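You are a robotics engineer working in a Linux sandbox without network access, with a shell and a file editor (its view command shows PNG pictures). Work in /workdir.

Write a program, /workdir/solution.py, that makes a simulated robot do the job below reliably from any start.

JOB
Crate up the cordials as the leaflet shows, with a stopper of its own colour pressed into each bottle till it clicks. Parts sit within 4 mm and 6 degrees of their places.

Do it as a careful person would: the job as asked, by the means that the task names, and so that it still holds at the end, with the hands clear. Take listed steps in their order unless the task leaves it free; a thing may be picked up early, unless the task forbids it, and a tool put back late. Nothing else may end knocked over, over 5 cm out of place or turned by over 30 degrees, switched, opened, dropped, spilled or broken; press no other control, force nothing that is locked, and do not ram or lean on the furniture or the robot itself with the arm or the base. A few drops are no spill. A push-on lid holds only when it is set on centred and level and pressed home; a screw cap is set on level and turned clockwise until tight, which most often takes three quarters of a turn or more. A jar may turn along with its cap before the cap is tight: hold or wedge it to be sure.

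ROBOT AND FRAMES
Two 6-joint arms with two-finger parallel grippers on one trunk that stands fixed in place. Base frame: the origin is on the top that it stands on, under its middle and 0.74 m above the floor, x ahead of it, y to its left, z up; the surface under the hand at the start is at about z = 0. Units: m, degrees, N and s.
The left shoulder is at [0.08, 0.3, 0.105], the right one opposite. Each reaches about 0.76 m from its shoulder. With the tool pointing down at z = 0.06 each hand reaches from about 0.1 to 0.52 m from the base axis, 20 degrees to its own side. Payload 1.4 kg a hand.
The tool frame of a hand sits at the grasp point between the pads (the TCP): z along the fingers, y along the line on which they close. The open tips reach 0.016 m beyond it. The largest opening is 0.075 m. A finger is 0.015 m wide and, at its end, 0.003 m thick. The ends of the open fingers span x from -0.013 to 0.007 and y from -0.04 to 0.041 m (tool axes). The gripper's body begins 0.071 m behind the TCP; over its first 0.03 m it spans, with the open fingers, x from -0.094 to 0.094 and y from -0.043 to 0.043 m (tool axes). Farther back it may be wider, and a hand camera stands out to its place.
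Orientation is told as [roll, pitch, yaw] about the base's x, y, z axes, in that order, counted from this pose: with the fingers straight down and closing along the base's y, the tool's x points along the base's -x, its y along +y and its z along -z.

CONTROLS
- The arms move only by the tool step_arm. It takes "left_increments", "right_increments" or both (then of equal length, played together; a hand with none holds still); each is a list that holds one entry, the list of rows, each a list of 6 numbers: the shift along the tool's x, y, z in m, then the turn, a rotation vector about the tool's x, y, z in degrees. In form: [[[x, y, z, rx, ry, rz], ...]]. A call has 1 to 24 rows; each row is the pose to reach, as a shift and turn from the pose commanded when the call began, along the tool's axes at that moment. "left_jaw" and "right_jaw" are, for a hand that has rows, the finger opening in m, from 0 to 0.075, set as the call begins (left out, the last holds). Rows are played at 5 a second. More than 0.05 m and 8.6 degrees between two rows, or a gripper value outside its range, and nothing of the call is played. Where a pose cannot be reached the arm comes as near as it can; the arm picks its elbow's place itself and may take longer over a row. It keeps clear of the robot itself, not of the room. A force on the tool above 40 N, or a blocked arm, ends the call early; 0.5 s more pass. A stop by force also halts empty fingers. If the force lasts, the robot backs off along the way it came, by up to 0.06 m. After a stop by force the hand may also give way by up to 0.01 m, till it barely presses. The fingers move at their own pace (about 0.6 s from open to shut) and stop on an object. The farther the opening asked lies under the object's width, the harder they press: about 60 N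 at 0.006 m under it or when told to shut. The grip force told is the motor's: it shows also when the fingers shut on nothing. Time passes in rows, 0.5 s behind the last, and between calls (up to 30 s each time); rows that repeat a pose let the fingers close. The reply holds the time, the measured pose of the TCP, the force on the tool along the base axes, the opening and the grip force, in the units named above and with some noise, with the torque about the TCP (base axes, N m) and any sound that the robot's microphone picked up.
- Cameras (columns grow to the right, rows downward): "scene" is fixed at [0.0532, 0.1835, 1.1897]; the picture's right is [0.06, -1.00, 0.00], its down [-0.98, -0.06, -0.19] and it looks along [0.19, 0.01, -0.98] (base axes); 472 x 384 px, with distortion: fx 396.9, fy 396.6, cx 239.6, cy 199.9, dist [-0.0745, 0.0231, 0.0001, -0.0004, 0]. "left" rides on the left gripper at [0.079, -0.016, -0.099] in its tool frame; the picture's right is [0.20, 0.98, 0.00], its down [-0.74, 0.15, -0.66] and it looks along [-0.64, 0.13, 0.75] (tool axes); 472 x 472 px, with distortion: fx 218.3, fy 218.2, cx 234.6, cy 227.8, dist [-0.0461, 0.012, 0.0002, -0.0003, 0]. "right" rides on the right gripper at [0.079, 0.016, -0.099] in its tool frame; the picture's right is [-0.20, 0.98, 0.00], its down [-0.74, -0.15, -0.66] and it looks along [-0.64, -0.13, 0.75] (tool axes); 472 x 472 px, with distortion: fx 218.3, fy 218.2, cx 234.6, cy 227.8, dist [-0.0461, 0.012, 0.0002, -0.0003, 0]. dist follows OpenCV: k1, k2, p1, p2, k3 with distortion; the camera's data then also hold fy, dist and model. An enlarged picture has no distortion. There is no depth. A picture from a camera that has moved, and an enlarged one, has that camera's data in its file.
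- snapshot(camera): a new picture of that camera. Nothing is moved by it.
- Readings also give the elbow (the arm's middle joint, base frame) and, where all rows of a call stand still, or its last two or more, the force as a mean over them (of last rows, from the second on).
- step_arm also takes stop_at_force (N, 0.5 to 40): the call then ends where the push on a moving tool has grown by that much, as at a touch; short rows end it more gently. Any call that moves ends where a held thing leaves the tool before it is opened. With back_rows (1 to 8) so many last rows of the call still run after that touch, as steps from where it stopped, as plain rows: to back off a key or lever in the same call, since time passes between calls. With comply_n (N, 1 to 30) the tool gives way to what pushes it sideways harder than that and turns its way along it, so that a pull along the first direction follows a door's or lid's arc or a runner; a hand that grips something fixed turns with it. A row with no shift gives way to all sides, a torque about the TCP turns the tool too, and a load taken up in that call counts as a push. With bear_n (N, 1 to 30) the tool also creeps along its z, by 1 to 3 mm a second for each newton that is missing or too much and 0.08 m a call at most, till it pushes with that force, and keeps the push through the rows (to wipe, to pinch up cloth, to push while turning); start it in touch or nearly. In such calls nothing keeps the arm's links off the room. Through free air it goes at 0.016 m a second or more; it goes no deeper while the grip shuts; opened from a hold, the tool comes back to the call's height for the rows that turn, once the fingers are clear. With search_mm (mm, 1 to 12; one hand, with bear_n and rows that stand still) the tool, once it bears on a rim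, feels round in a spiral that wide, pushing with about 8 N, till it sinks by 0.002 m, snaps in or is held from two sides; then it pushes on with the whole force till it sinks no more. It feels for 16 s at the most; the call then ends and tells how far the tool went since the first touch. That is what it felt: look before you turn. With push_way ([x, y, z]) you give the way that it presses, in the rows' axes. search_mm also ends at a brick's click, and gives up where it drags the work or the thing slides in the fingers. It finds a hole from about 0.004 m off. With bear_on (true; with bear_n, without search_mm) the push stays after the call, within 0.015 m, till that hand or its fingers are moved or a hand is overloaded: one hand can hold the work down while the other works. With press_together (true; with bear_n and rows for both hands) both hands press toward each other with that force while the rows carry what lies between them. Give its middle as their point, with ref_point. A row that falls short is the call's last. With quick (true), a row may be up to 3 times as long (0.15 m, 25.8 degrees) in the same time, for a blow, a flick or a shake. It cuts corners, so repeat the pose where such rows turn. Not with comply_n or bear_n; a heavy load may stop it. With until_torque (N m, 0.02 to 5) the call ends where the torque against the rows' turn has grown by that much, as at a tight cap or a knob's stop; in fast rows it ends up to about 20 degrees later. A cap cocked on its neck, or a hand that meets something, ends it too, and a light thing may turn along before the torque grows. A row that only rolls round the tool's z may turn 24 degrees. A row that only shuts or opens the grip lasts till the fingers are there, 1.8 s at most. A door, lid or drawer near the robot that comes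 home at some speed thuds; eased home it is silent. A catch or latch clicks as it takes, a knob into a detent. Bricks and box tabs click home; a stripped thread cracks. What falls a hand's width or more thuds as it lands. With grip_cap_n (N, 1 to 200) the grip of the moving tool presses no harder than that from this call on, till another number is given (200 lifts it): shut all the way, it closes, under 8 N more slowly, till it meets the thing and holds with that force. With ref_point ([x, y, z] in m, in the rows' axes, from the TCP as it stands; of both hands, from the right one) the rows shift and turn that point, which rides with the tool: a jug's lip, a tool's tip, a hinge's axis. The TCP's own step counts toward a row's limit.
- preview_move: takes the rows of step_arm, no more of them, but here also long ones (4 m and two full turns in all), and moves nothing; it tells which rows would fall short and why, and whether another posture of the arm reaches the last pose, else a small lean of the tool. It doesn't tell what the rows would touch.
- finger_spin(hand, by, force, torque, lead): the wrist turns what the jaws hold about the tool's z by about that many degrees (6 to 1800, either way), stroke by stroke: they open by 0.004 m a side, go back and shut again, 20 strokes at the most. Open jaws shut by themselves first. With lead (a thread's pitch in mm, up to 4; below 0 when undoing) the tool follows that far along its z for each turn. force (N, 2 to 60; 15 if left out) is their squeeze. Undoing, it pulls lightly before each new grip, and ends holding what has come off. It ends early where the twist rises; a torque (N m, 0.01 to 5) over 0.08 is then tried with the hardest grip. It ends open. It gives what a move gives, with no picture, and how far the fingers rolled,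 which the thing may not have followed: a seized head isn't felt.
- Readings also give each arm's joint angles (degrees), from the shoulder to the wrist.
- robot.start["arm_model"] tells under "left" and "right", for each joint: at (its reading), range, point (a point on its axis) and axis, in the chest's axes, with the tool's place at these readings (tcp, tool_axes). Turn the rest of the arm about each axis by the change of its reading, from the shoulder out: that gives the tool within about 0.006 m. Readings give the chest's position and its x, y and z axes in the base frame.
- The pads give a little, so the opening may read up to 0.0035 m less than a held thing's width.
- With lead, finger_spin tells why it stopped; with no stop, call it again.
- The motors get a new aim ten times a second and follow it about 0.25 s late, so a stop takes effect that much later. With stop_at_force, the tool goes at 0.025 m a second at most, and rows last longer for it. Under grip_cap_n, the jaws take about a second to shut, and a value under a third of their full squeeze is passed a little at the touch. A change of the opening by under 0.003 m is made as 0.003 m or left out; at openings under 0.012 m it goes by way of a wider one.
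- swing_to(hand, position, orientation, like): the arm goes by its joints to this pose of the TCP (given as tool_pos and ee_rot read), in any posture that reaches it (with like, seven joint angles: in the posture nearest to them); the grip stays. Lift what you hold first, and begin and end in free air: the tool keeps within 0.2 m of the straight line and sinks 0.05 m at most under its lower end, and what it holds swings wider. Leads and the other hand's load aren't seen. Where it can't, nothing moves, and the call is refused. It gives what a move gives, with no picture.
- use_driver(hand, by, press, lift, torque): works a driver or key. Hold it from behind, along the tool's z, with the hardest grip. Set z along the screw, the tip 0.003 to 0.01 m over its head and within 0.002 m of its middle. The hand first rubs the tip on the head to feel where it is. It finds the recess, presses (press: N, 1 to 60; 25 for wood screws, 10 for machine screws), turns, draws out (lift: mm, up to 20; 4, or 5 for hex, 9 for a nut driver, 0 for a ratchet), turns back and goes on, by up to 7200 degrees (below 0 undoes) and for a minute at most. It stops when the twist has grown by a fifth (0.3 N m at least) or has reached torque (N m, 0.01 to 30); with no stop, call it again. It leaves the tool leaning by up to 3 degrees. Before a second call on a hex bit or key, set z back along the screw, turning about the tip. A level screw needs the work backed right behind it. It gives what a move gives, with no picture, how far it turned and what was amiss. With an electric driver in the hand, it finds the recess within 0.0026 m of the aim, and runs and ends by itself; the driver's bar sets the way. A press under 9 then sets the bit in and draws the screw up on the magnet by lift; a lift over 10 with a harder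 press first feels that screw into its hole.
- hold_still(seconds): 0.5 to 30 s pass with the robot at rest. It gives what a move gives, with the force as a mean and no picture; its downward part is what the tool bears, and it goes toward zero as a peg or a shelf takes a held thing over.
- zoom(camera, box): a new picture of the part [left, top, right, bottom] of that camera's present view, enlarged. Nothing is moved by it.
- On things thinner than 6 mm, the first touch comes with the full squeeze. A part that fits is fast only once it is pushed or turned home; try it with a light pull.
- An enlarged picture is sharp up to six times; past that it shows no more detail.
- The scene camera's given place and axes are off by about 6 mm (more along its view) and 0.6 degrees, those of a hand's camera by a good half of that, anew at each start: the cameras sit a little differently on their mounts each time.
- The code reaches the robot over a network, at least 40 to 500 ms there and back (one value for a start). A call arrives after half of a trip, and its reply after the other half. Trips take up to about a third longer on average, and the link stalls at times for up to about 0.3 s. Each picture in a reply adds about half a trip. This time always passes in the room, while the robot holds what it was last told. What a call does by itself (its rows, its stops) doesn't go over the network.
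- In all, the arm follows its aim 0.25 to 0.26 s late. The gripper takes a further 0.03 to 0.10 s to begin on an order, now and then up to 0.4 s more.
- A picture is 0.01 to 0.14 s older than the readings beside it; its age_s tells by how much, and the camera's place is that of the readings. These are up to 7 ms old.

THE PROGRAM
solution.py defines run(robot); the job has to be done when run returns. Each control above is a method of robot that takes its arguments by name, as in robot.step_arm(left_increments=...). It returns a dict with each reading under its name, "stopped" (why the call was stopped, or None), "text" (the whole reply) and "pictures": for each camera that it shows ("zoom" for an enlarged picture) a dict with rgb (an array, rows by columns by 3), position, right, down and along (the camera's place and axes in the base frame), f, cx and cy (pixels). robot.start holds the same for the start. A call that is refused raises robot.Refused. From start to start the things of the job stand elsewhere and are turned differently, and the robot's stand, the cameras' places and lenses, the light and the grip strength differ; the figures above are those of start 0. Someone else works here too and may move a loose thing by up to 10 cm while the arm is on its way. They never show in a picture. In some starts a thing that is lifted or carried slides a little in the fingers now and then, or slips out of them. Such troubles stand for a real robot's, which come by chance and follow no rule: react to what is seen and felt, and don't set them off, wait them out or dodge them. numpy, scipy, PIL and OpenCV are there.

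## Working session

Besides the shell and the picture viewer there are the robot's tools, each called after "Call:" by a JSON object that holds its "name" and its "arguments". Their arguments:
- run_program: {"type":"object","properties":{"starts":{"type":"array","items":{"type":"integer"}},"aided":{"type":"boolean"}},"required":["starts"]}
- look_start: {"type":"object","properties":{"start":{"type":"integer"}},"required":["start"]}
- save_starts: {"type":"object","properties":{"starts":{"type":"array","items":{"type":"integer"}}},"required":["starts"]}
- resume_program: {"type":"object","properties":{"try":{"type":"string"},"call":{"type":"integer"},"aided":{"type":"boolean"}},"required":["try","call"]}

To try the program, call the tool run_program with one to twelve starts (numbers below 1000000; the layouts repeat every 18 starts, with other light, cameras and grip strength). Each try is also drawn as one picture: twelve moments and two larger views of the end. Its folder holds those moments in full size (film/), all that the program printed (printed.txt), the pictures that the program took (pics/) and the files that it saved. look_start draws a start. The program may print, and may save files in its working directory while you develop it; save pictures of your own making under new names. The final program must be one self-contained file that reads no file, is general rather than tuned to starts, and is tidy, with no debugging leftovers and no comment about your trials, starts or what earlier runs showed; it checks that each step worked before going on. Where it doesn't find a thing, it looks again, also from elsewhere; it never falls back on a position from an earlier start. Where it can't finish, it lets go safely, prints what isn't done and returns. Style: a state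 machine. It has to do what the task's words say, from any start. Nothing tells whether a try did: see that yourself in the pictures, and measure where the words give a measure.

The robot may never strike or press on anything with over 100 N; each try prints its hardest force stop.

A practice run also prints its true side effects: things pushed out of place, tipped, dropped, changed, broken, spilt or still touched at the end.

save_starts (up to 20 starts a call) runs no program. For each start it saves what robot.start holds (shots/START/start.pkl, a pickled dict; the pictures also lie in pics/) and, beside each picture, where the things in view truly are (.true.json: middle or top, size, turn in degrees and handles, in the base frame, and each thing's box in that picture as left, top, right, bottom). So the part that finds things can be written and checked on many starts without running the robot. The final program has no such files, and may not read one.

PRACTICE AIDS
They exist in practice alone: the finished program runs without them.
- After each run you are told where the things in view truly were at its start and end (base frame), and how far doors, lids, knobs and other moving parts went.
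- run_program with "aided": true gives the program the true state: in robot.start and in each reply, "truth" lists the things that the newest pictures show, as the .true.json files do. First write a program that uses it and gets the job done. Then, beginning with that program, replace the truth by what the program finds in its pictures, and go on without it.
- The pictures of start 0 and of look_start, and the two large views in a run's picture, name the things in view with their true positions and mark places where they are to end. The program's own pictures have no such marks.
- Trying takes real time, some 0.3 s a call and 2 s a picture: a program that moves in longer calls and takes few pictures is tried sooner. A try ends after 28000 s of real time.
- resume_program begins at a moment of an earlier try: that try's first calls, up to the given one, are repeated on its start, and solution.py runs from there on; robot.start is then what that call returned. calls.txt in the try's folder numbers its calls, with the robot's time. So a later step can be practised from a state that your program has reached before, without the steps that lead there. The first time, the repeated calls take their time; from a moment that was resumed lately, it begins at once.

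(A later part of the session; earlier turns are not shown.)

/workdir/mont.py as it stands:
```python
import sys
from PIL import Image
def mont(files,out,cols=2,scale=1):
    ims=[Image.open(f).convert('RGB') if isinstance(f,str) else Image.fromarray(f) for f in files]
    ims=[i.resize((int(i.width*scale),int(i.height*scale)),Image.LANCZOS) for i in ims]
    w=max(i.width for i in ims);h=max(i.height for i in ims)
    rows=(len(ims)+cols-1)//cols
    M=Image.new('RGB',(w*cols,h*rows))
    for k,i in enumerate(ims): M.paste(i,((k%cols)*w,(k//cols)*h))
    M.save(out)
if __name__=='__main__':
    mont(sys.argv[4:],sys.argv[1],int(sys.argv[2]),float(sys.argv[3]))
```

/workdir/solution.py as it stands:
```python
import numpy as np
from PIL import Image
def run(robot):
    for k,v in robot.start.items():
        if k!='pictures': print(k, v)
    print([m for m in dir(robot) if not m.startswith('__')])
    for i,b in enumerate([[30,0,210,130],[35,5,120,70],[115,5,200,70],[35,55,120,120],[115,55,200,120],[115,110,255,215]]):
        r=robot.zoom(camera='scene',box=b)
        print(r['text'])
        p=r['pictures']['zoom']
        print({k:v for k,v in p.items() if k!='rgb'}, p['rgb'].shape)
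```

View /workdir/tmp/a.png

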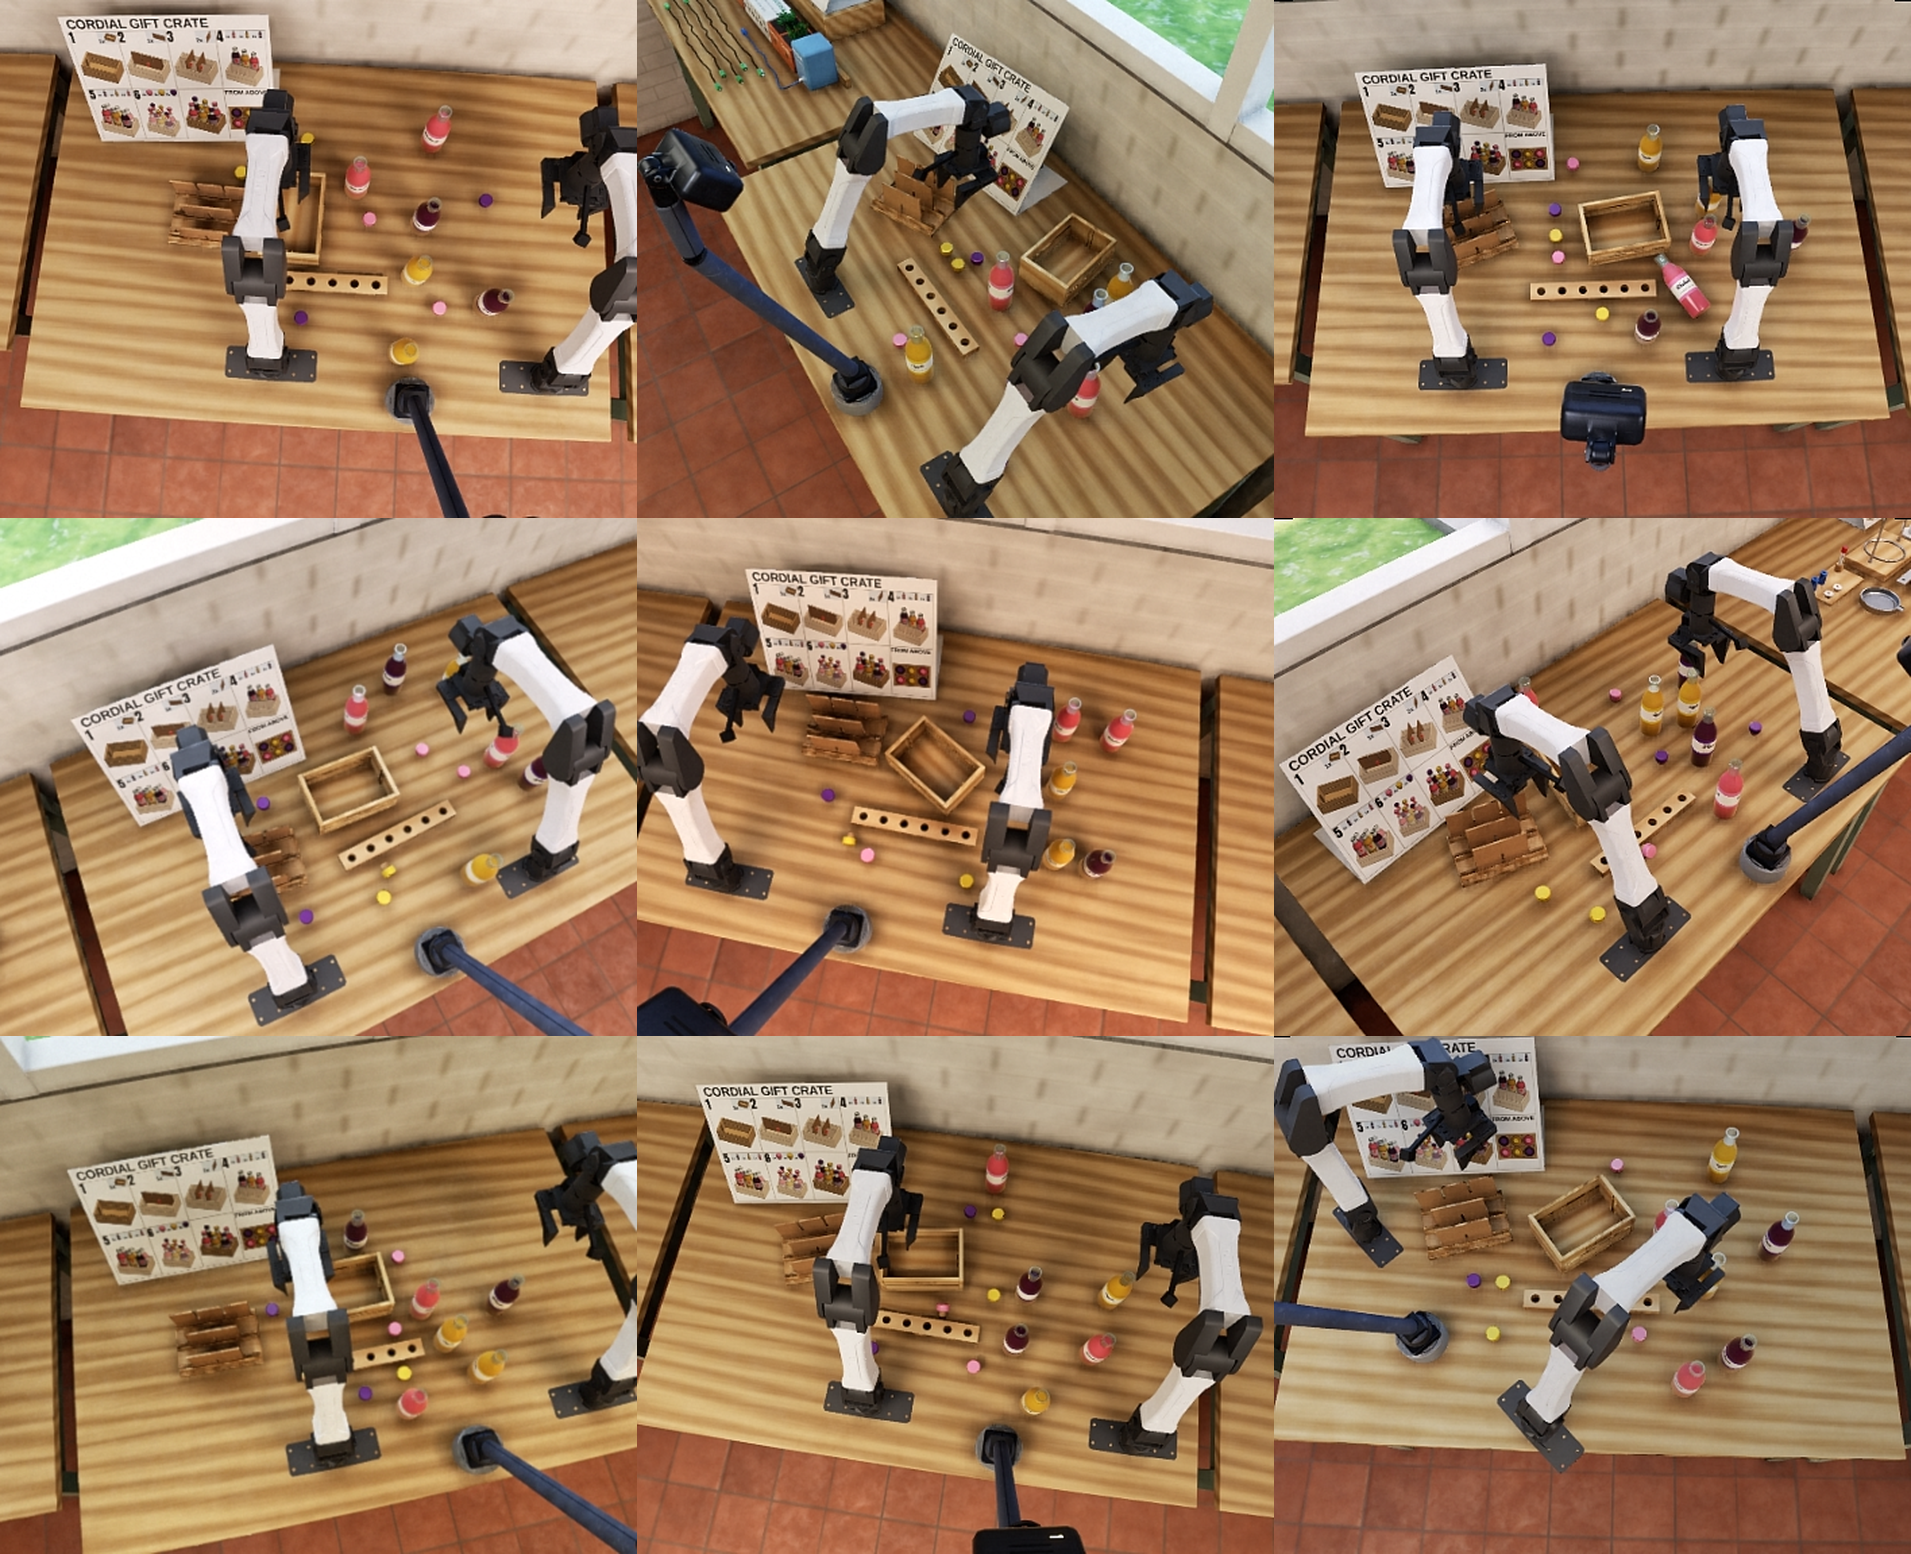

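View /workdir/tmp/b.png

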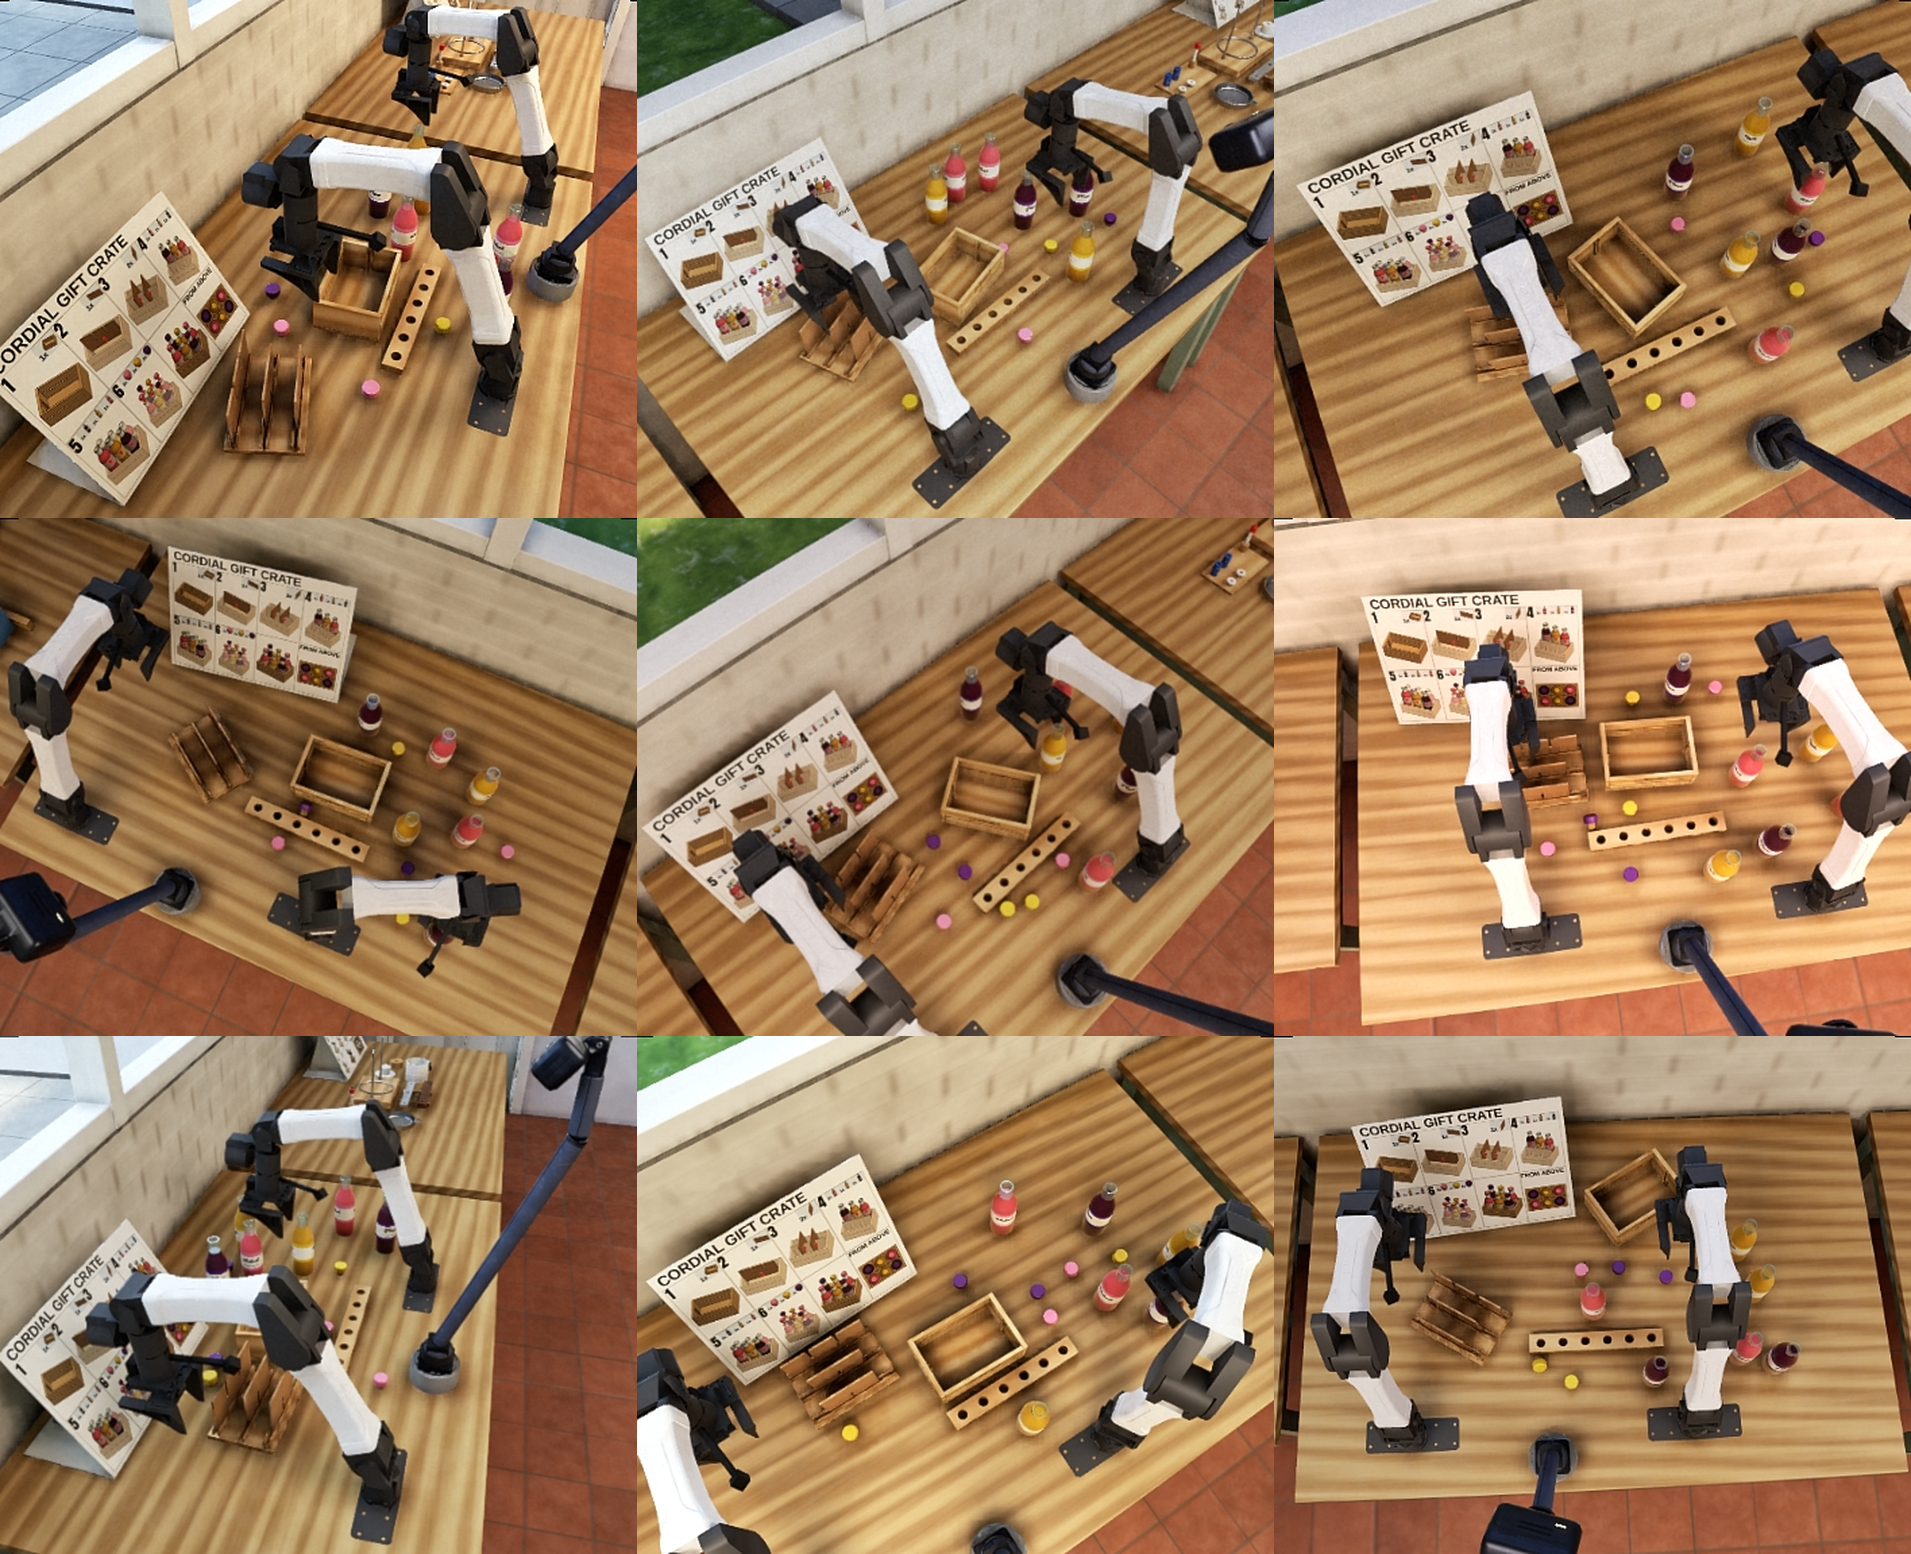

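```bash
cd /workdir; python3 - <<'E'
import pickle,json,numpy as np
for i in range(18):
    T={}
    for c in ['scene','left','right']:
        for x in json.load(open(f'shots/{i}/pics/000_{c}.true.json'))['things']:
            T[(x['name'],tuple(x['centre']))]=x
    out=[]
    for x in T.values():
        if x['tilt']!=0 or 'rack' in x['name'] or 'leaf' in x['name'] or 'strip' in x['name'] or set(x)-{'name','centre','size','yaw','tilt','foot_top_z','box'}: out.append({k:v for k,v in x.items() if k!='box'})
    print(i,len(T),out)
    s=pickle.load(open(f'shots/{i}/start.pkl','rb'))
    print('    ',s['left_joint angles'],s['right_joint angles'],s['right_ee_rot'])
print(s.keys())
print({k:(v if k!='rgb' else v.shape) for k,v in s['pictures']['left'].items()})
E
python3 -c "
import cv2,scipy,numpy,PIL;print(cv2.__version__,scipy.__version__,numpy.__version__)"; python3 -c "import mujoco" ; python3 -c "import matplotlib"; python3 -c "import numba"; which gcc g++
```

```text
0 16 []
     [0.5, 24.8, 0.0, 75.2, 80.4, 89.6, 0.5] [0.5, 25.4, 0.0, 73.6, 81.7, 89.6, 0.6] [0.4, 0.8, -0.2]
1 16 [{'name': 'divider rack', 'centre': [0.361, 0.399, 0.013], 'size': [0.19, 0.132, 0.026], 'yaw': -65.0, 'tilt': 0, 'foot_top_z': [0.0, 0.026]}, {'name': 'leaflet', 'centre': [0.621, 0.455, 0.133], 'size': [0.42, 0.193, 0.265], 'yaw': -82.0, 'tilt': 0, 'foot_top_z': [0.0, 0.265]}]
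     [0.4, 24.9, 0.0, 76.3, 78.9, 89.6, 0.6] [0.0, 25.9, 0.0, 73.6, 81.6, 89.6, 0.6] [0.3, 1.1, -0.6]
2 16 [{'name': 'rhubarb cordial bottle', 'centre': [0.25, -0.198, 0.026], 'size': [0.052, 0.052, 0.165], 'yaw': 115.0, 'tilt': 90, 'foot_top_z': [0.0, 0.052]}]
     [0.5, 24.9, 0.0, 73.4, 82.2, 89.5, 0.5] [0.4, 24.9, 0.0, 73.8, 81.9, 89.4, 0.6] [0.6, 0.6, -0.2]
3 16 [{'name': 'yellow stopper', 'centre': [0.203, 0.017, 0.015], 'size': [0.03, 0.03, 0.029], 'yaw': 98.0, 'tilt': 90, 'foot_top_z': [-0.003, 0.032]}]
     [0.5, 25.0, 0.0, 72.9, 82.5, 89.7, 0.6] [0.4, 25.4, 0.0, 73.6, 81.8, 89.6, 0.6] [0.4, 0.8, -0.2]
4 16 [{'name': 'yellow stopper', 'centre': [0.196, 0.044, 0.015], 'size': [0.03, 0.03, 0.029], 'yaw': 91.0, 'tilt': 90, 'foot_top_z': [-0.003, 0.032]}]
     [0.5, 24.7, 0.0, 78.6, 77.0, 89.6, 0.6] [0.5, 26.2, 0.0, 71.9, 83.0, 89.7, 0.5] [0.3, 1.1, 0.0]
5 16 [{'name': 'pink stopper', 'centre': [0.192, 0.155, 0.013], 'size': [0.03, 0.03, 0.029], 'yaw': -66.0, 'tilt': 63, 'foot_top_z': [-0.012, 0.039]}]
     [0.5, 24.7, 0.0, 76.4, 79.3, 89.6, 0.6] [0.5, 25.4, 0.0, 73.8, 81.4, 89.7, 0.5] [0.3, 0.6, 0.0]
6 16 []
     [0.5, 24.8, 0.0, 75.3, 80.5, 89.7, 0.5] [0.5, 25.3, 0.0, 73.7, 81.8, 89.6, 0.5] [0.4, 0.9, 0.0]
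7 16 [{'name': 'pink stopper', 'centre': [0.294, 0.166, 0.013], 'size': [0.03, 0.03, 0.029], 'yaw': -83.0, 'tilt': 64, 'foot_top_z': [-0.009, 0.035]}]
     [0.4, 24.9, 0.0, 73.2, 82.3, 89.7, 0.6] [0.5, 25.0, 0.0, 73.6, 81.9, 89.5, 0.5] [0.5, 0.5, 0.0]
8 16 []
     [11.1, 3.6, 0.0, 101.7, 75.2, 89.7, 11.0] [0.5, 25.4, 0.0, 73.6, 81.9, 89.6, 0.6] [0.4, 1.0, -0.1]
9 16 []
     [0.5, 25.0, 0.0, 73.0, 82.5, 89.6, 0.6] [-16.3, 24.6, 0.0, 75.0, 81.4, 89.6, -16.1] [0.7, 0.8, -0.2]
10 16 [{'name': 'divider rack', 'centre': [0.423, 0.274, 0.013], 'size': [0.19, 0.132, 0.026], 'yaw': -70.0, 'tilt': 0, 'foot_top_z': [0.0, 0.026]}]
     [0.4, 24.8, 0.0, 77.1, 78.4, 89.7, 0.6] [0.5, 3.9, 0.0, 100.1, 76.6, 89.7, 0.7] [0.3, 0.6, -0.1]
11 16 []
     [0.4, 24.8, 0.0, 75.1, 80.8, 89.7, 0.5] [0.5, 25.4, 0.0, 73.6, 81.8, 89.7, 0.5] [0.3, 0.8, 0.0]
12 16 [{'name': 'plum cordial bottle', 'centre': [0.144, -0.551, 0.083], 'size': [0.052, 0.052, 0.165], 'yaw': 117.0, 'tilt': 1, 'foot_top_z': [0.0, 0.166]}, {'name': 'purple stopper', 'centre': [0.285, -0.178, 0.013], 'size': [0.03, 0.03, 0.029], 'yaw': 30.0, 'tilt': 64, 'foot_top_z': [-0.009, 0.035]}]
     [0.4, 24.9, 0.0, 73.8, 81.9, 89.6, 0.6] [-58.6, 1.8, 0.0, 103.9, 76.2, 90.2, -58.4] [1.5, 1.2, -0.2]
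13 16 [{'name': 'apple cordial bottle', 'centre': [0.378, -0.307, 0.083], 'size': [0.052, 0.052, 0.165], 'yaw': 174.0, 'tilt': 3, 'foot_top_z': [-0.001, 0.167]}]
     [0.5, 25.1, 0.0, 72.4, 82.9, 89.6, 0.6] [0.6, 25.0, 0.0, 73.3, 81.3, 89.9, 0.6] [0.1, -0.4, 0.0]
14 16 [{'name': 'short divider', 'centre': [0.387, 0.246, 0.055], 'size': [0.112, 0.004, 0.086], 'yaw': -89.0, 'tilt': 4, 'foot_top_z': [0.012, 0.098]}, {'name': 'purple stopper', 'centre': [0.277, 0.152, 0.013], 'size': [0.03, 0.03, 0.029], 'yaw': 87.0, 'tilt': 64, 'foot_top_z': [-0.009, 0.035]}]
     [0.5, 24.8, 0.0, 77.3, 78.2, 89.5, 0.6] [11.8, 24.8, 0.0, 72.7, 82.8, 90.3, 11.6] [-0.4, 0.3, 0.2]
15 16 []
     [0.5, 24.8, 0.0, 76.0, 79.3, 89.6, 0.6] [0.4, 25.2, 0.0, 72.4, 82.9, 89.6, 0.5] [0.4, 0.6, -0.1]
16 16 []
     [0.5, 24.8, 0.0, 75.1, 80.6, 89.5, 0.6] [-59.2, 0.8, 0.0, 103.2, 75.8, 90.4, -58.6] [-0.3, 0.2, -0.6]
17 16 [{'name': 'yellow stopper', 'centre': [0.202, 0.026, 0.013], 'size': [0.03, 0.03, 0.029], 'yaw': -72.0, 'tilt': 64, 'foot_top_z': [-0.009, 0.035]}]
     [0.5, 24.6, 0.0, 74.8, 81.3, 89.5, 0.7] [0.5, 25.4, 0.0, 73.6, 81.7, 89.7, 0.7] [0.3, 0.8, -0.2]
dict_keys(['stopped', 'text', 'time_s', 'left_tool_pos', 'left_ee_rot', 'left_ft_force', 'left_wrist_torque', 'left_grip_width', 'left_grasp_force', 'left_joint angles', 'left_elbow', 'right_tool_pos', 'right_ee_rot', 'right_ft_force', 'right_wrist_torque', 'right_grip_width', 'right_grasp_force', 'right_joint angles', 'right_elbow', 'chest position', 'chest axes', 'pictures', 'arm_model'])
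{'position': array([0.3171, 0.2786, 0.2248]), 'right': array([-0.2059,  0.9785, -0.0075]), 'down': array([0.7463, 0.162 , 0.6456]), 'along': array([ 0.633 ,  0.1273, -0.7636]), 'f': 218.3, 'cx': 234.6, 'cy': 227.8, 'fy': 218.2, 'dist': array([-0.0461,  0.012 ,  0.0002, -0.0003,  0.    ]), 'model': 'radial', 'age_s': 0.052, 'rgb': (472, 472, 3)}
4.12.0 1.16.1 2.3.5Traceback (most recent call last):
  File "<string>", line 1, in <module>
    import matplotlib
ModuleNotFoundError: No module named 'matplotlib'
Traceback (most recent call last):
  File "<string>", line 1, in <module>
    import numba
ModuleNotFoundError: No module named 'numba'
which: no gcc in (/usr/local/sbin:/usr/local/bin:/usr/sbin:/usr/bin:/sbin:/bin)
which: no g++ in (/usr/local/sbin:/usr/local/bin:/usr/sbin:/usr/bin:/sbin:/bin)
```

```bash
cd /workdir; mkdir -p src; cat > src/kin0.py <<'E'
import numpy as np, time, pickle
from scipy.spatial.transform import Rotation as Rot
R0=np.diag([-1.,1,-1])
def rpy2R(rpy): return Rot.from_euler('xyz',rpy,degrees=True).as_matrix()@R0
def R2rpy(R): return Rot.from_matrix(R@R0.T).as_euler('xyz',degrees=True)
def rv(v): return Rot.from_rotvec(v).as_matrix()
def tool(yaw,pitch,spin=0):
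    return rv([0,0,np.radians(yaw)])@rv([0,-np.radians(pitch),0])@R0@rv([0,0,np.radians(spin)])
class Kin:
    def __init__(s,start,hand):
        m=start['arm_model'][hand]; k=[0,1,3,4,5,6]
        s.q0=np.radians(np.array(m['at'])[k]); s.lim=np.radians(np.array(m['range'])[k])
        c=np.array([0,0,0.105])
        s.pt=np.array(m['point'])[k]+c; s.ax=np.array(m['axis'])[k]; s.ax/=np.linalg.norm(s.ax,axis=1)[:,None]
        s.p0=np.array(m['tcp'])+c; s.R0=np.array(m['tool_axes']).T
        u,_,vt=np.linalg.svd(s.R0); s.R0=u@vt
    def chain(s,q):
        R=np.eye(3);t=np.zeros(3);P=[];A=[]
        for i in range(6):
            P.append(R@s.pt[i]+t);A.append(R@s.ax[i])
            Ri=rv(s.ax[i]*(q[i]-s.q0[i])); t=t+R@(s.pt[i]-Ri@s.pt[i]); R=R@Ri
        return R@s.p0+t,R@s.R0,np.array(P),np.array(A)
    def fk(s,q): return s.chain(q)[:2]
    def ik(s,p,R,q=None):
        q=s.q0.copy() if q is None else q.copy()
        for it in range(80):
            pp,RR,P,A=s.chain(q)
            e=np.r_[p-pp,0.3*Rot.from_matrix(R@RR.T).as_rotvec()]
            if np.linalg.norm(e)<1e-5: return q
            J=np.r_[np.cross(A,pp-P).T,0.3*A.T]
            d=np.linalg.solve(J.T@J+1e-5*np.eye(6),J.T@e); d*=min(1,0.4/np.abs(d).max())
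            q=np.clip(q+d,s.lim[:,0],s.lim[:,1])
        return None
E
cat > tmp/t.py <<'E'
import sys;sys.path.insert(0,'src')
from kin0 import *
s=pickle.load(open('shots/3/start.pkl','rb'))
K=Kin(s,'left')
np.set_printoptions(precision=4,suppress=True)
p,R,P,A=K.chain(np.radians([0,0,90,90,90,0]));print(p,R,P,A,sep='\n')
K2=Kin(s,'right')
p,R,P,A=K2.chain(np.radians([0,0,90,90,90,0]));print(p,R,P,A,sep='\n')
for pitch in [0,15,30,45,60,75,90]:
    for z in [0.02,0.09,0.15,0.2,0.27,0.33]:
        ok=[r for r in np.arange(0.05,0.8,0.01) if K.ik(np.array([0.06+r,0.3,z]),tool(0,pitch)) is not None]
        print(pitch,z,(round(min(ok),2),round(max(ok),2)) if ok else None,end=' | ')
    print()
E
python3 tmp/t.py
```

```text
[0.281  0.3    0.1888]
[[-1.      0.      0.0001]
 [ 0.      1.      0.    ]
 [-0.0001  0.     -1.    ]]
[[0.06   0.3    0.0641]
 [0.08   0.3    0.105 ]
 [0.08   0.3    0.369 ]
 [0.325  0.3    0.4291]
 [0.3645 0.3    0.3551]
 [0.3249 0.3    0.3198]]
[[ 0.      0.     -1.    ]
 [ 0.0001  1.      0.    ]
 [ 0.0001  1.      0.    ]
 [ 0.0001  1.     -0.    ]
 [ 1.     -0.0001  0.0002]
 [-0.0001 -0.      1.    ]]
[ 0.281  -0.3001  0.1888]
[[-1.      0.0001  0.    ]
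 [ 0.0001  1.      0.    ]
 [-0.      0.     -1.    ]]
[[ 0.06   -0.3     0.0641]
 [ 0.08   -0.2999  0.105 ]
 [ 0.08   -0.2999  0.369 ]
 [ 0.3249 -0.2999  0.429 ]
 [ 0.3645 -0.3     0.3551]
 [ 0.3249 -0.3     0.3197]]
[[ 0.      0.      1.    ]
 [ 0.0001  1.      0.    ]
 [ 0.0001  1.      0.    ]
 [ 0.0001  1.     -0.    ]
 [-1.      0.0001 -0.0001]
 [ 0.      0.     -1.    ]]
0 0.02 (np.float64(0.05), np.float64(0.46)) | 0 0.09 (np.float64(0.05), np.float64(0.42)) | 0 0.15 (np.float64(0.11), np.float64(0.34)) | 0 0.2 None | 0 0.27 None | 0 0.33 None | 
15 0.02 (np.float64(0.05), np.float64(0.53)) | 15 0.09 (np.float64(0.05), np.float64(0.5)) | 15 0.15 (np.float64(0.07), np.float64(0.46)) | 15 0.2 (np.float64(0.13), np.float64(0.4)) | 15 0.27 None | 15 0.33 None | 
30 0.02 (np.float64(0.06), np.float64(0.59)) | 30 0.09 (np.float64(0.05), np.float64(0.57)) | 30 0.15 (np.float64(0.05), np.float64(0.53)) | 30 0.2 (np.float64(0.08), np.float64(0.5)) | 30 0.27 (np.float64(0.16), np.float64(0.42)) | 30 0.33 None | 
45 0.02 (np.float64(0.13), np.float64(0.66)) | 45 0.09 (np.float64(0.08), np.float64(0.64)) | 45 0.15 (np.float64(0.05), np.float64(0.61)) | 45 0.2 (np.float64(0.05), np.float64(0.58)) | 45 0.27 (np.float64(0.09), np.float64(0.52)) | 45 0.33 (np.float64(0.15), np.float64(0.45)) | 
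60 0.02 (np.float64(0.25), np.float64(0.71)) | 60 0.09 (np.float64(0.16), np.float64(0.7)) | 60 0.15 (np.float64(0.11), np.float64(0.68)) | 60 0.2 (np.float64(0.05), np.float64(0.65)) | 60 0.27 (np.float64(0.05), np.float64(0.6)) | 60 0.33 (np.float64(0.07), np.float64(0.55)) | 
75 0.02 (np.float64(0.33), np.float64(0.75)) | 75 0.09 (np.float64(0.22), np.float64(0.74)) | 75 0.15 (np.float64(0.19), np.float64(0.73)) | 75 0.2 (np.float64(0.15), np.float64(0.71)) | 75 0.27 (np.float64(0.05), np.float64(0.68)) | 75 0.33 (np.float64(0.05), np.float64(0.63)) | 
90 0.02 (np.float64(0.5), np.float64(0.77)) | 90 0.09 (np.float64(0.35), np.float64(0.77)) | 90 0.15 (np.float64(0.24), np.float64(0.76)) | 90 0.2 (np.float64(0.22), np.float64(0.75)) | 90 0.27 (np.float64(0.16), np.float64(0.73)) | 90 0.33 (np.float64(0.05), np.float64(0.7)) | 
```

```bash
cd /workdir; cat > tmp/e1.py <<'E'
def run(robot):
    log=[]
    def call(name,**kw):
        t=time.time()
        try: r=getattr(robot,name)(**kw)
        except robot.Refused as e:
            print('refused',name,kw,e); return None
        print(name,kw if name!='step_arm' else '', 'real %.1f'%(time.time()-t),r.get('time_s'),list(r.get('pictures',{})),r['stopped'])
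        log.append((name,kw,r)); return r
    K=Kin(robot.start,'left')
    def go(p,R,hand='left'):
        r=call('swing_to',hand=hand,position=list(map(float,p)),orientation=list(map(float,R2rpy(R))))
        if r: print('   ',np.round(np.array(r[hand+'_tool_pos'])-p,4),np.round(Rot.from_matrix(rpy2R(r[hand+'_ee_rot'])@R.T).as_rotvec(degrees=True),1),r[hand+'_ft_force'],r[hand+'_joint angles'])
        return r
    r=call('step_arm',left_increments=[[[0,0,-0.02,0,0,0],[0,0,-0.04,0,0,0]]]); print(r['text'])
    r=go([0.3,0.3,0.25],tool(0,30)); print(r['text'])
    r=call('snapshot',camera='left'); print(r['text'])
    go([0.36,0.28,0.16],tool(0,15))
    call('snapshot',camera='left')
    go([0.30,0.12,0.17],tool(-40,10))
    call('snapshot',camera='left')
    go([0.34,0.07,0.14],tool(-40,0))
    call('snapshot',camera='left')
    go([0.39,0.08,0.13],tool(-90,0))
    call('snapshot',camera='left')
    call('zoom',camera='left',box=[140,100,330,290])
    go([0.33,0.02,0.13],tool(0,0))
    call('snapshot',camera='left')
    r=call('preview_move',left_increments=[[[0,0,-0.2,0,0,0]]]); print(r['text'])
    r=call('hold_still',seconds=0.5); print(r['text'])
    go([0.25,0.4,0.25],tool(20,30))
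    call('snapshot',camera='scene')
    for b in [[175,155,275,235],[115,195,205,275],[240,230,340,290]]: call('zoom',camera='scene',box=b)
    pickle.dump(log,open('log.pkl','wb'))
E
cat src/kin0.py tmp/e1.py > solution.py
```

```text
(no output)
```

Call:
{"name": "run_program", "arguments": {"starts": [3], "aided": true}}

```text
start 3: the program ran to its end; ended at 18 s after 21 calls; force stops 0; side effects: none; picture: runs/003_start3/film.png
truly, at the start (base frame, m): cordial crate middle [0.401, 0.018, 0.037], turned -92.0 degrees; long divider middle [0.379, 0.263, 0.055], turned -99.0 degrees; short divider middle [0.28, 0.278, 0.055], turned -99.0 degrees; short divider middle [0.329, 0.271, 0.055], turned -99.0 degrees; plum cordial bottle middle [0.246, -0.396, 0.083], turned 153.0 degrees; apple cordial bottle middle [0.548, -0.347, 0.083], turned -73.0 degrees; rhubarb cordial bottle middle [0.334, -0.351, 0.083], turned -154.0 degrees; rhubarb cordial bottle middle [0.561, -0.081, 0.083], turned -121.0 degrees; apple cordial bottle middle [0.111, -0.151, 0.083], turned 9.0 degrees; plum cordial bottle middle [0.621, -0.218, 0.083], turned 95.0 degrees; purple stopper middle [0.186, 0.221, 0.015], turned -78.0 degrees; yellow stopper middle [0.203, 0.017, 0.015], turned 98.0 degrees; pink stopper middle [0.424, -0.195, 0.015], turned -91.0 degrees; pink stopper middle [0.331, -0.257, 0.015], turned 17.0 degrees; yellow stopper middle [0.151, 0.053, 0.015], turned -19.0 degrees; purple stopper middle [0.459, 0.205, 0.015], turned 99.0 degrees
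truly, at the end (base frame, m): cordial crate middle [0.401, 0.018, 0.037], turned -92.0 degrees; long divider middle [0.379, 0.263, 0.055], turned -99.0 degrees; short divider middle [0.28, 0.278, 0.055], turned -99.0 degrees; short divider middle [0.329, 0.271, 0.055], turned -99.0 degrees; plum cordial bottle middle [0.246, -0.396, 0.083], turned 153.0 degrees; apple cordial bottle middle [0.548, -0.347, 0.083], turned -73.0 degrees; rhubarb cordial bottle middle [0.334, -0.351, 0.083], turned -154.0 degrees; rhubarb cordial bottle middle [0.561, -0.081, 0.083], turned -121.0 degrees; apple cordial bottle middle [0.111, -0.151, 0.083], turned 9.0 degrees; plum cordial bottle middle [0.621, -0.218, 0.083], turned 95.0 degrees; purple stopper middle [0.186, 0.221, 0.015], turned -78.0 degrees; yellow stopper middle [0.203, 0.017, 0.015], turned 98.0 degrees; pink stopper middle [0.424, -0.195, 0.015], turned -91.0 degrees; pink stopper middle [0.331, -0.257, 0.015], turned 17.0 degrees; yellow stopper middle [0.151, 0.053, 0.015], turned -19.0 degrees; purple stopper middle [0.459, 0.205, 0.015], turned 99.0 degrees
 0.07, 0.14], 'orientation': [0.0, 0.0, -40.0]} real 1.0 8.1 [] None
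    [0.0002 0.0022 0.0017] [-0.5 -0.4 -0.1] [-5.0, 4.4, -3.0] [39.2, 30.8, 0.0, 61.3, 87.2, 89.9, -1.0]
snapshot {'camera': 'left'} real 0.7 None ['left'] None
swing_to {'hand': 'left', 'position': [0.39, 0.08, 0.13], 'orientation': [0.0, 0.0, -89.99999999999999]} real 1.2 9.9 [] None
    [-0.002  -0.001   0.0016] [-0.4 -0.4  0.3] [1.6, -1.9, 0.5] [38.9, 35.3, 0.0, 56.6, 87.5, 90.0, -50.8]
snapshot {'camera': 'left'} real 0.9 None ['left'] None
zoom {'camera': 'left', 'box': [140, 100, 330, 290]} real 0.8 None ['zoom'] None
swing_to {'hand': 'left', 'position': [0.33, 0.02, 0.13], 'orientation': [0.0, 0.0, 0.0]} real 1.2 12.5 [] None
    [0.0013 0.0009 0.0019] [-0.4 -0.3 -0.3] [3.8, -3.1, 2.1] [41.5, 35.2, 0.0, 56.7, 87.5, 89.9, 41.2]
snapshot {'camera': 'left'} real 0.9 None ['left'] None
preview_move {'left_increments': [[[0, 0, -0.2, 0, 0, 0]]]} real 0.4 None [] None
left hand would fall short: row 1 (row 1: joint 4 at its end (1 is at the shoulder); short by 0.199 m and 0.0 degrees; no clear posture reaches the last pose from here)
hold_still {'seconds': 0.5} real 0.9 14.6 [] None
time_s: 14.6
left_tool_pos: [0.3311, 0.0209, 0.1317]
left_ee_rot: [-0.4, -0.2, -0.3]
left_ft_force: [2.6, -0.2, 0.7]
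left_mean force: [1.93, -1.0, 1.45]
left_wrist_torque: [0.0, 0.03, -0.03]
left_grip_width: 0.0751
left_grasp_force: 0.0
left_joint angles: [41.5, 35.2, 0.0, 56.8, 87.6, 89.8, 41.2]
left_elbow: [0.1889, 0.1861, 0.321]
right_tool_pos: [0.3972, -0.2958, 0.1248]
right_ee_rot: [0.4, 0.8, -0.2]
right_ft_force: [0.8, 0.9, 0.0]
right_mean force: [0.22, 0.11, 0.09]
right_wrist_torque: [0.0, -0.01, -0.01]
right_grip_width: 0.0751
right_grasp_force: 0.1
right_joint angles: [0.4, 25.4, 0.0, 73.6, 81.8, 89.6, 0.6]
right_elbow: [0.1928, -0.299, 0.3439]
chest position: [0.0, -0.0, 0.1053]
chest axes: [[1.0, 0.0, 0.0], [0.0, 1.0, 0.0], [0.0, 0.0, 1.0]]
swing_to {'hand': 'left', 'position': [0.25, 0.4, 0.25], 'orientation': [1.5902773407317584e-15, -29.999999999999993, 19.999999999999996]} real 1.4 16.4 [] None
    [0.0015 0.0008 0.0016] [0.4 0.2 0.2] [2.5, -0.3, 2.9] [-29.3, -22.1, 0.0, 94.2, 78.3, 85.8, -8.1]
snapshot {'camera': 'scene'} real 0.7 None ['scene'] None
zoom {'camera': 'scene', 'box': [175, 155, 275, 235]} real 0.7 None ['zoom'] None
zoom {'camera': 'scene', 'box': [115, 195, 205, 275]} real 0.7 None ['zoom'] None
zoom {'camera': 'scene', 'box': [240, 230, 340, 290]} real 0.7 None ['zoom'] None
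```

```bash
cd /workdir; ls runs/*3 runs/*3/pics; cat runs/*start3/printed.txt; cat runs/*start3/calls.txt
```

```text
runs/003_start3:
calls.txt
film
film.png
log.pkl
pics
printed.txt
solution.py

runs/003_start3/pics:
000_left.json
000_left.png
000_right.json
000_right.png
000_scene.json
000_scene.png
003_left.json
003_left.png
005_left.json
005_left.png
008_left.json
008_left.png
010_left.json
010_left.png
012_left.json
012_left.png
013_zoom.json
013_zoom.png
016_left.json
016_left.png
020_scene.json
020_scene.png
021_zoom.json
021_zoom.png
022_zoom.json
022_zoom.png
023_zoom.json
023_zoom.png
step_arm  real 0.8 1.1 [] None
time_s: 1.1
left_tool_pos: [0.3956, 0.2959, 0.1533]
left_ee_rot: [-0.3, 0.1, 0.1]
left_ft_force: [-7.7, -0.8, -3.9]
left_wrist_torque: [-0.01, -0.05, 0.02]
left_grip_width: 0.0751
left_grasp_force: 0.0
left_joint angles: [0.5, 25.2, 0.0, 67.2, 87.7, 89.7, 0.6]
left_elbow: [0.1928, 0.299, 0.344]
left hand out of reach, approached as far as the arm can: row 2 (row 2: joint 4 at its end (1 is at the shoulder); short by 0.017 m and 0.0 degrees)
right_tool_pos: [0.3972, -0.2957, 0.1248]
right_ee_rot: [0.4, 0.8, -0.2]
right_ft_force: [0.1, 0.6, 0.0]
right_wrist_torque: [0.03, 0.0, 0.05]
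right_grip_width: 0.0751
right_grasp_force: 0.0
right_joint angles: [0.4, 25.4, 0.0, 73.6, 81.8, 89.6, 0.6]
right_elbow: [0.1929, -0.299, 0.344]
left joints allow a turn about the tool's z of: [120.0, -120.0]
chest position: [0.0, -0.0, 0.1053]
chest axes: [[1.0, 0.0, 0.0], [0.0, 1.0, 0.0], [0.0, 0.0, 1.0]]
swing_to {'hand': 'left', 'position': [0.3, 0.3, 0.25], 'orientation': [0.0, -29.999999999999993, 0.0]} real 1.1 2.6 [] None
    [-0.0003 -0.0014  0.    ] [-0.3  0.7 -0. ] [1.3, -0.3, 2.9] [0.1, -17.4, 0.0, 91.7, 76.4, 89.8, 0.2]
time_s: 2.6
left_tool_pos: [0.2997, 0.2986, 0.25]
left_ee_rot: [-0.3, -29.3, 0.1]
left_ft_force: [1.3, -0.3, 2.9]
left_wrist_torque: [0.0, 0.05, -0.02]
left_grip_width: 0.0751
left_grasp_force: 0.0
left_joint angles: [0.1, -17.4, 0.0, 91.7, 76.4, 89.8, 0.2]
left_elbow: [0.0009, 0.2999, 0.3571]
right_tool_pos: [0.3972, -0.2957, 0.1248]
right_ee_rot: [0.4, 0.8, -0.2]
right_ft_force: [0.5, -0.2, 0.0]
right_wrist_torque: [0.01, -0.01, -0.01]
right_grip_width: 0.0751
right_grasp_force: 0.1
right_joint angles: [0.4, 25.4, 0.0, 73.6, 81.8, 89.6, 0.6]
right_elbow: [0.1929, -0.299, 0.344]
chest position: [0.0, -0.0, 0.1053]
chest axes: [[1.0, 0.0001, 0.0], [-0.0001, 1.0, 0.0], [0.0, 0.0, 1.0]]
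snapshot {'camera': 'left'} real 0.9 None ['left'] None
taken
swing_to {'hand': 'left', 'position': [0.36, 0.28, 0.16], 'orientation': [0.0, -14.999999999999996, 0.0]} real 1.0 4.4 [] None
    [-0.0005  0.0011  0.0042] [-0.1 -0.6 -0.1] [1.0, 1.5, 1.5] [3.6, 1.9, 0.0, 93.0, 69.5, 90.8, 3.3]
snapshot {'camera': 'left'} real 0.8 None ['left'] None
swing_to {'hand': 'left', 'position': [0.3, 0.12, 0.17], 'orientation': [0.0, -9.99999999999999, -40.0]} real 1.1 6.3 [] None
    [ 0.0011  0.0023 -0.0007] [-0.1 -0.3  0.6] [-2.1, 1.7, -3.2] [36.5, 6.9, 0.0, 86.2, 76.5, 89.6, -2.8]
snapshot {'camera': 'left'} real 1.1 None ['left'] None
swing_to {'hand': 'left', 'position': [0.34, 0.07, 0.14], 'orientation': [0.0, 0.0, -40.0]} real 1.0 8.1 [] None
    [0.0002 0.0022 0.0017] [-0.5 -0.4 -0.1] [-5.0, 4.4, -3.0] [39.2, 30.8, 0.0, 61.3, 87.2, 89.9, -1.0]
snapshot {'camera': 'left'} real 0.7 None ['left'] None
swing_to {'hand': 'left', 'position': [0.39, 0.08, 0.13], 'orientation': [0.0, 0.0, -89.99999999999999]} real 1.2 9.9 [] None
    [-0.002  -0.001   0.0016] [-0.4 -0.4  0.3] [1.6, -1.9, 0.5] [38.9, 35.3, 0.0, 56.6, 87.5, 90.0, -50.8]
snapshot {'camera': 'left'} real 0.9 None ['left'] None
zoom {'camera': 'left', 'box': [140, 100, 330, 290]} real 0.8 None ['zoom'] None
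swing_to {'hand': 'left', 'position': [0.33, 0.02, 0.13], 'orientation': [0.0, 0.0, 0.0]} real 1.2 12.5 [] None
    [0.0013 0.0009 0.0019] [-0.4 -0.3 -0.3] [3.8, -3.1, 2.1] [41.5, 35.2, 0.0, 56.7, 87.5, 89.9, 41.2]
snapshot {'camera': 'left'} real 0.9 None ['left'] None
preview_move {'left_increments': [[[0, 0, -0.2, 0, 0, 0]]]} real 0.4 None [] None
left hand would fall short: row 1 (row 1: joint 4 at its end (1 is at the shoulder); short by 0.199 m and 0.0 degrees; no clear posture reaches the last pose from here)
hold_still {'seconds': 0.5} real 0.9 14.6 [] None
time_s: 14.6
left_tool_pos: [0.3311, 0.0209, 0.1317]
left_ee_rot: [-0.4, -0.2, -0.3]
left_ft_force: [2.6, -0.2, 0.7]
left_mean force: [1.93, -1.0, 1.45]
left_wrist_torque: [0.0, 0.03, -0.03]
left_grip_width: 0.0751
left_grasp_force: 0.0
left_joint angles: [41.5, 35.2, 0.0, 56.8, 87.6, 89.8, 41.2]
left_elbow: [0.1889, 0.1861, 0.321]
right_tool_pos: [0.3972, -0.2958, 0.1248]
right_ee_rot: [0.4, 0.8, -0.2]
right_ft_force: [0.8, 0.9, 0.0]
right_mean force: [0.22, 0.11, 0.09]
right_wrist_torque: [0.0, -0.01, -0.01]
right_grip_width: 0.0751
right_grasp_force: 0.1
right_joint angles: [0.4, 25.4, 0.0, 73.6, 81.8, 89.6, 0.6]
right_elbow: [0.1928, -0.299, 0.3439]
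chest position: [0.0, -0.0, 0.1053]
chest axes: [[1.0, 0.0, 0.0], [0.0, 1.0, 0.0], [0.0, 0.0, 1.0]]
swing_to {'hand': 'left', 'position': [0.25, 0.4, 0.25], 'orientation': [1.5902773407317584e-15, -29.999999999999993, 19.999999999999996]} real 1.4 16.4 [] None
    [0.0015 0.0008 0.0016] [0.4 0.2 0.2] [2.5, -0.3, 2.9] [-29.3, -22.1, 0.0, 94.2, 78.3, 85.8, -8.1]
snapshot {'camera': 'scene'} real 0.7 None ['scene'] None
zoom {'camera': 'scene', 'box': [175, 155, 275, 235]} real 0.7 None ['zoom'] None
zoom {'camera': 'scene', 'box': [115, 195, 205, 275]} real 0.7 None ['zoom'] None
zoom {'camera': 'scene', 'box': [240, 230, 340, 290]} real 0.7 None ['zoom'] None
1 1.1 s step_arm
2 2.6 s swing_to
3 2.9 s snapshot
4 4.4 s swing_to
5 4.7 s snapshot
6 6.3 s swing_to
7 6.6 s snapshot
8 8.1 s swing_to
9 8.4 s snapshot
10 9.9 s swing_to
11 10.2 s snapshot
12 10.7 s zoom
13 12.5 s swing_to
14 12.8 s snapshot
15 13.3 s preview_move
16 14.6 s hold_still
17 16.4 s swing_to
18 16.7 s snapshot
19 17.2 s zoom
20 17.7 s zoom
21 18.2 s zoom
```

```bash
cd /workdir; python3 mont.py tmp/a.png 3 1.35 runs/003_start3/pics/0{03,05,08,10,12,16}_left.png runs/003_start3/pics/013_zoom.png runs/003_start3/pics/02[12]_zoom.png
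```

```text
(no output)
```

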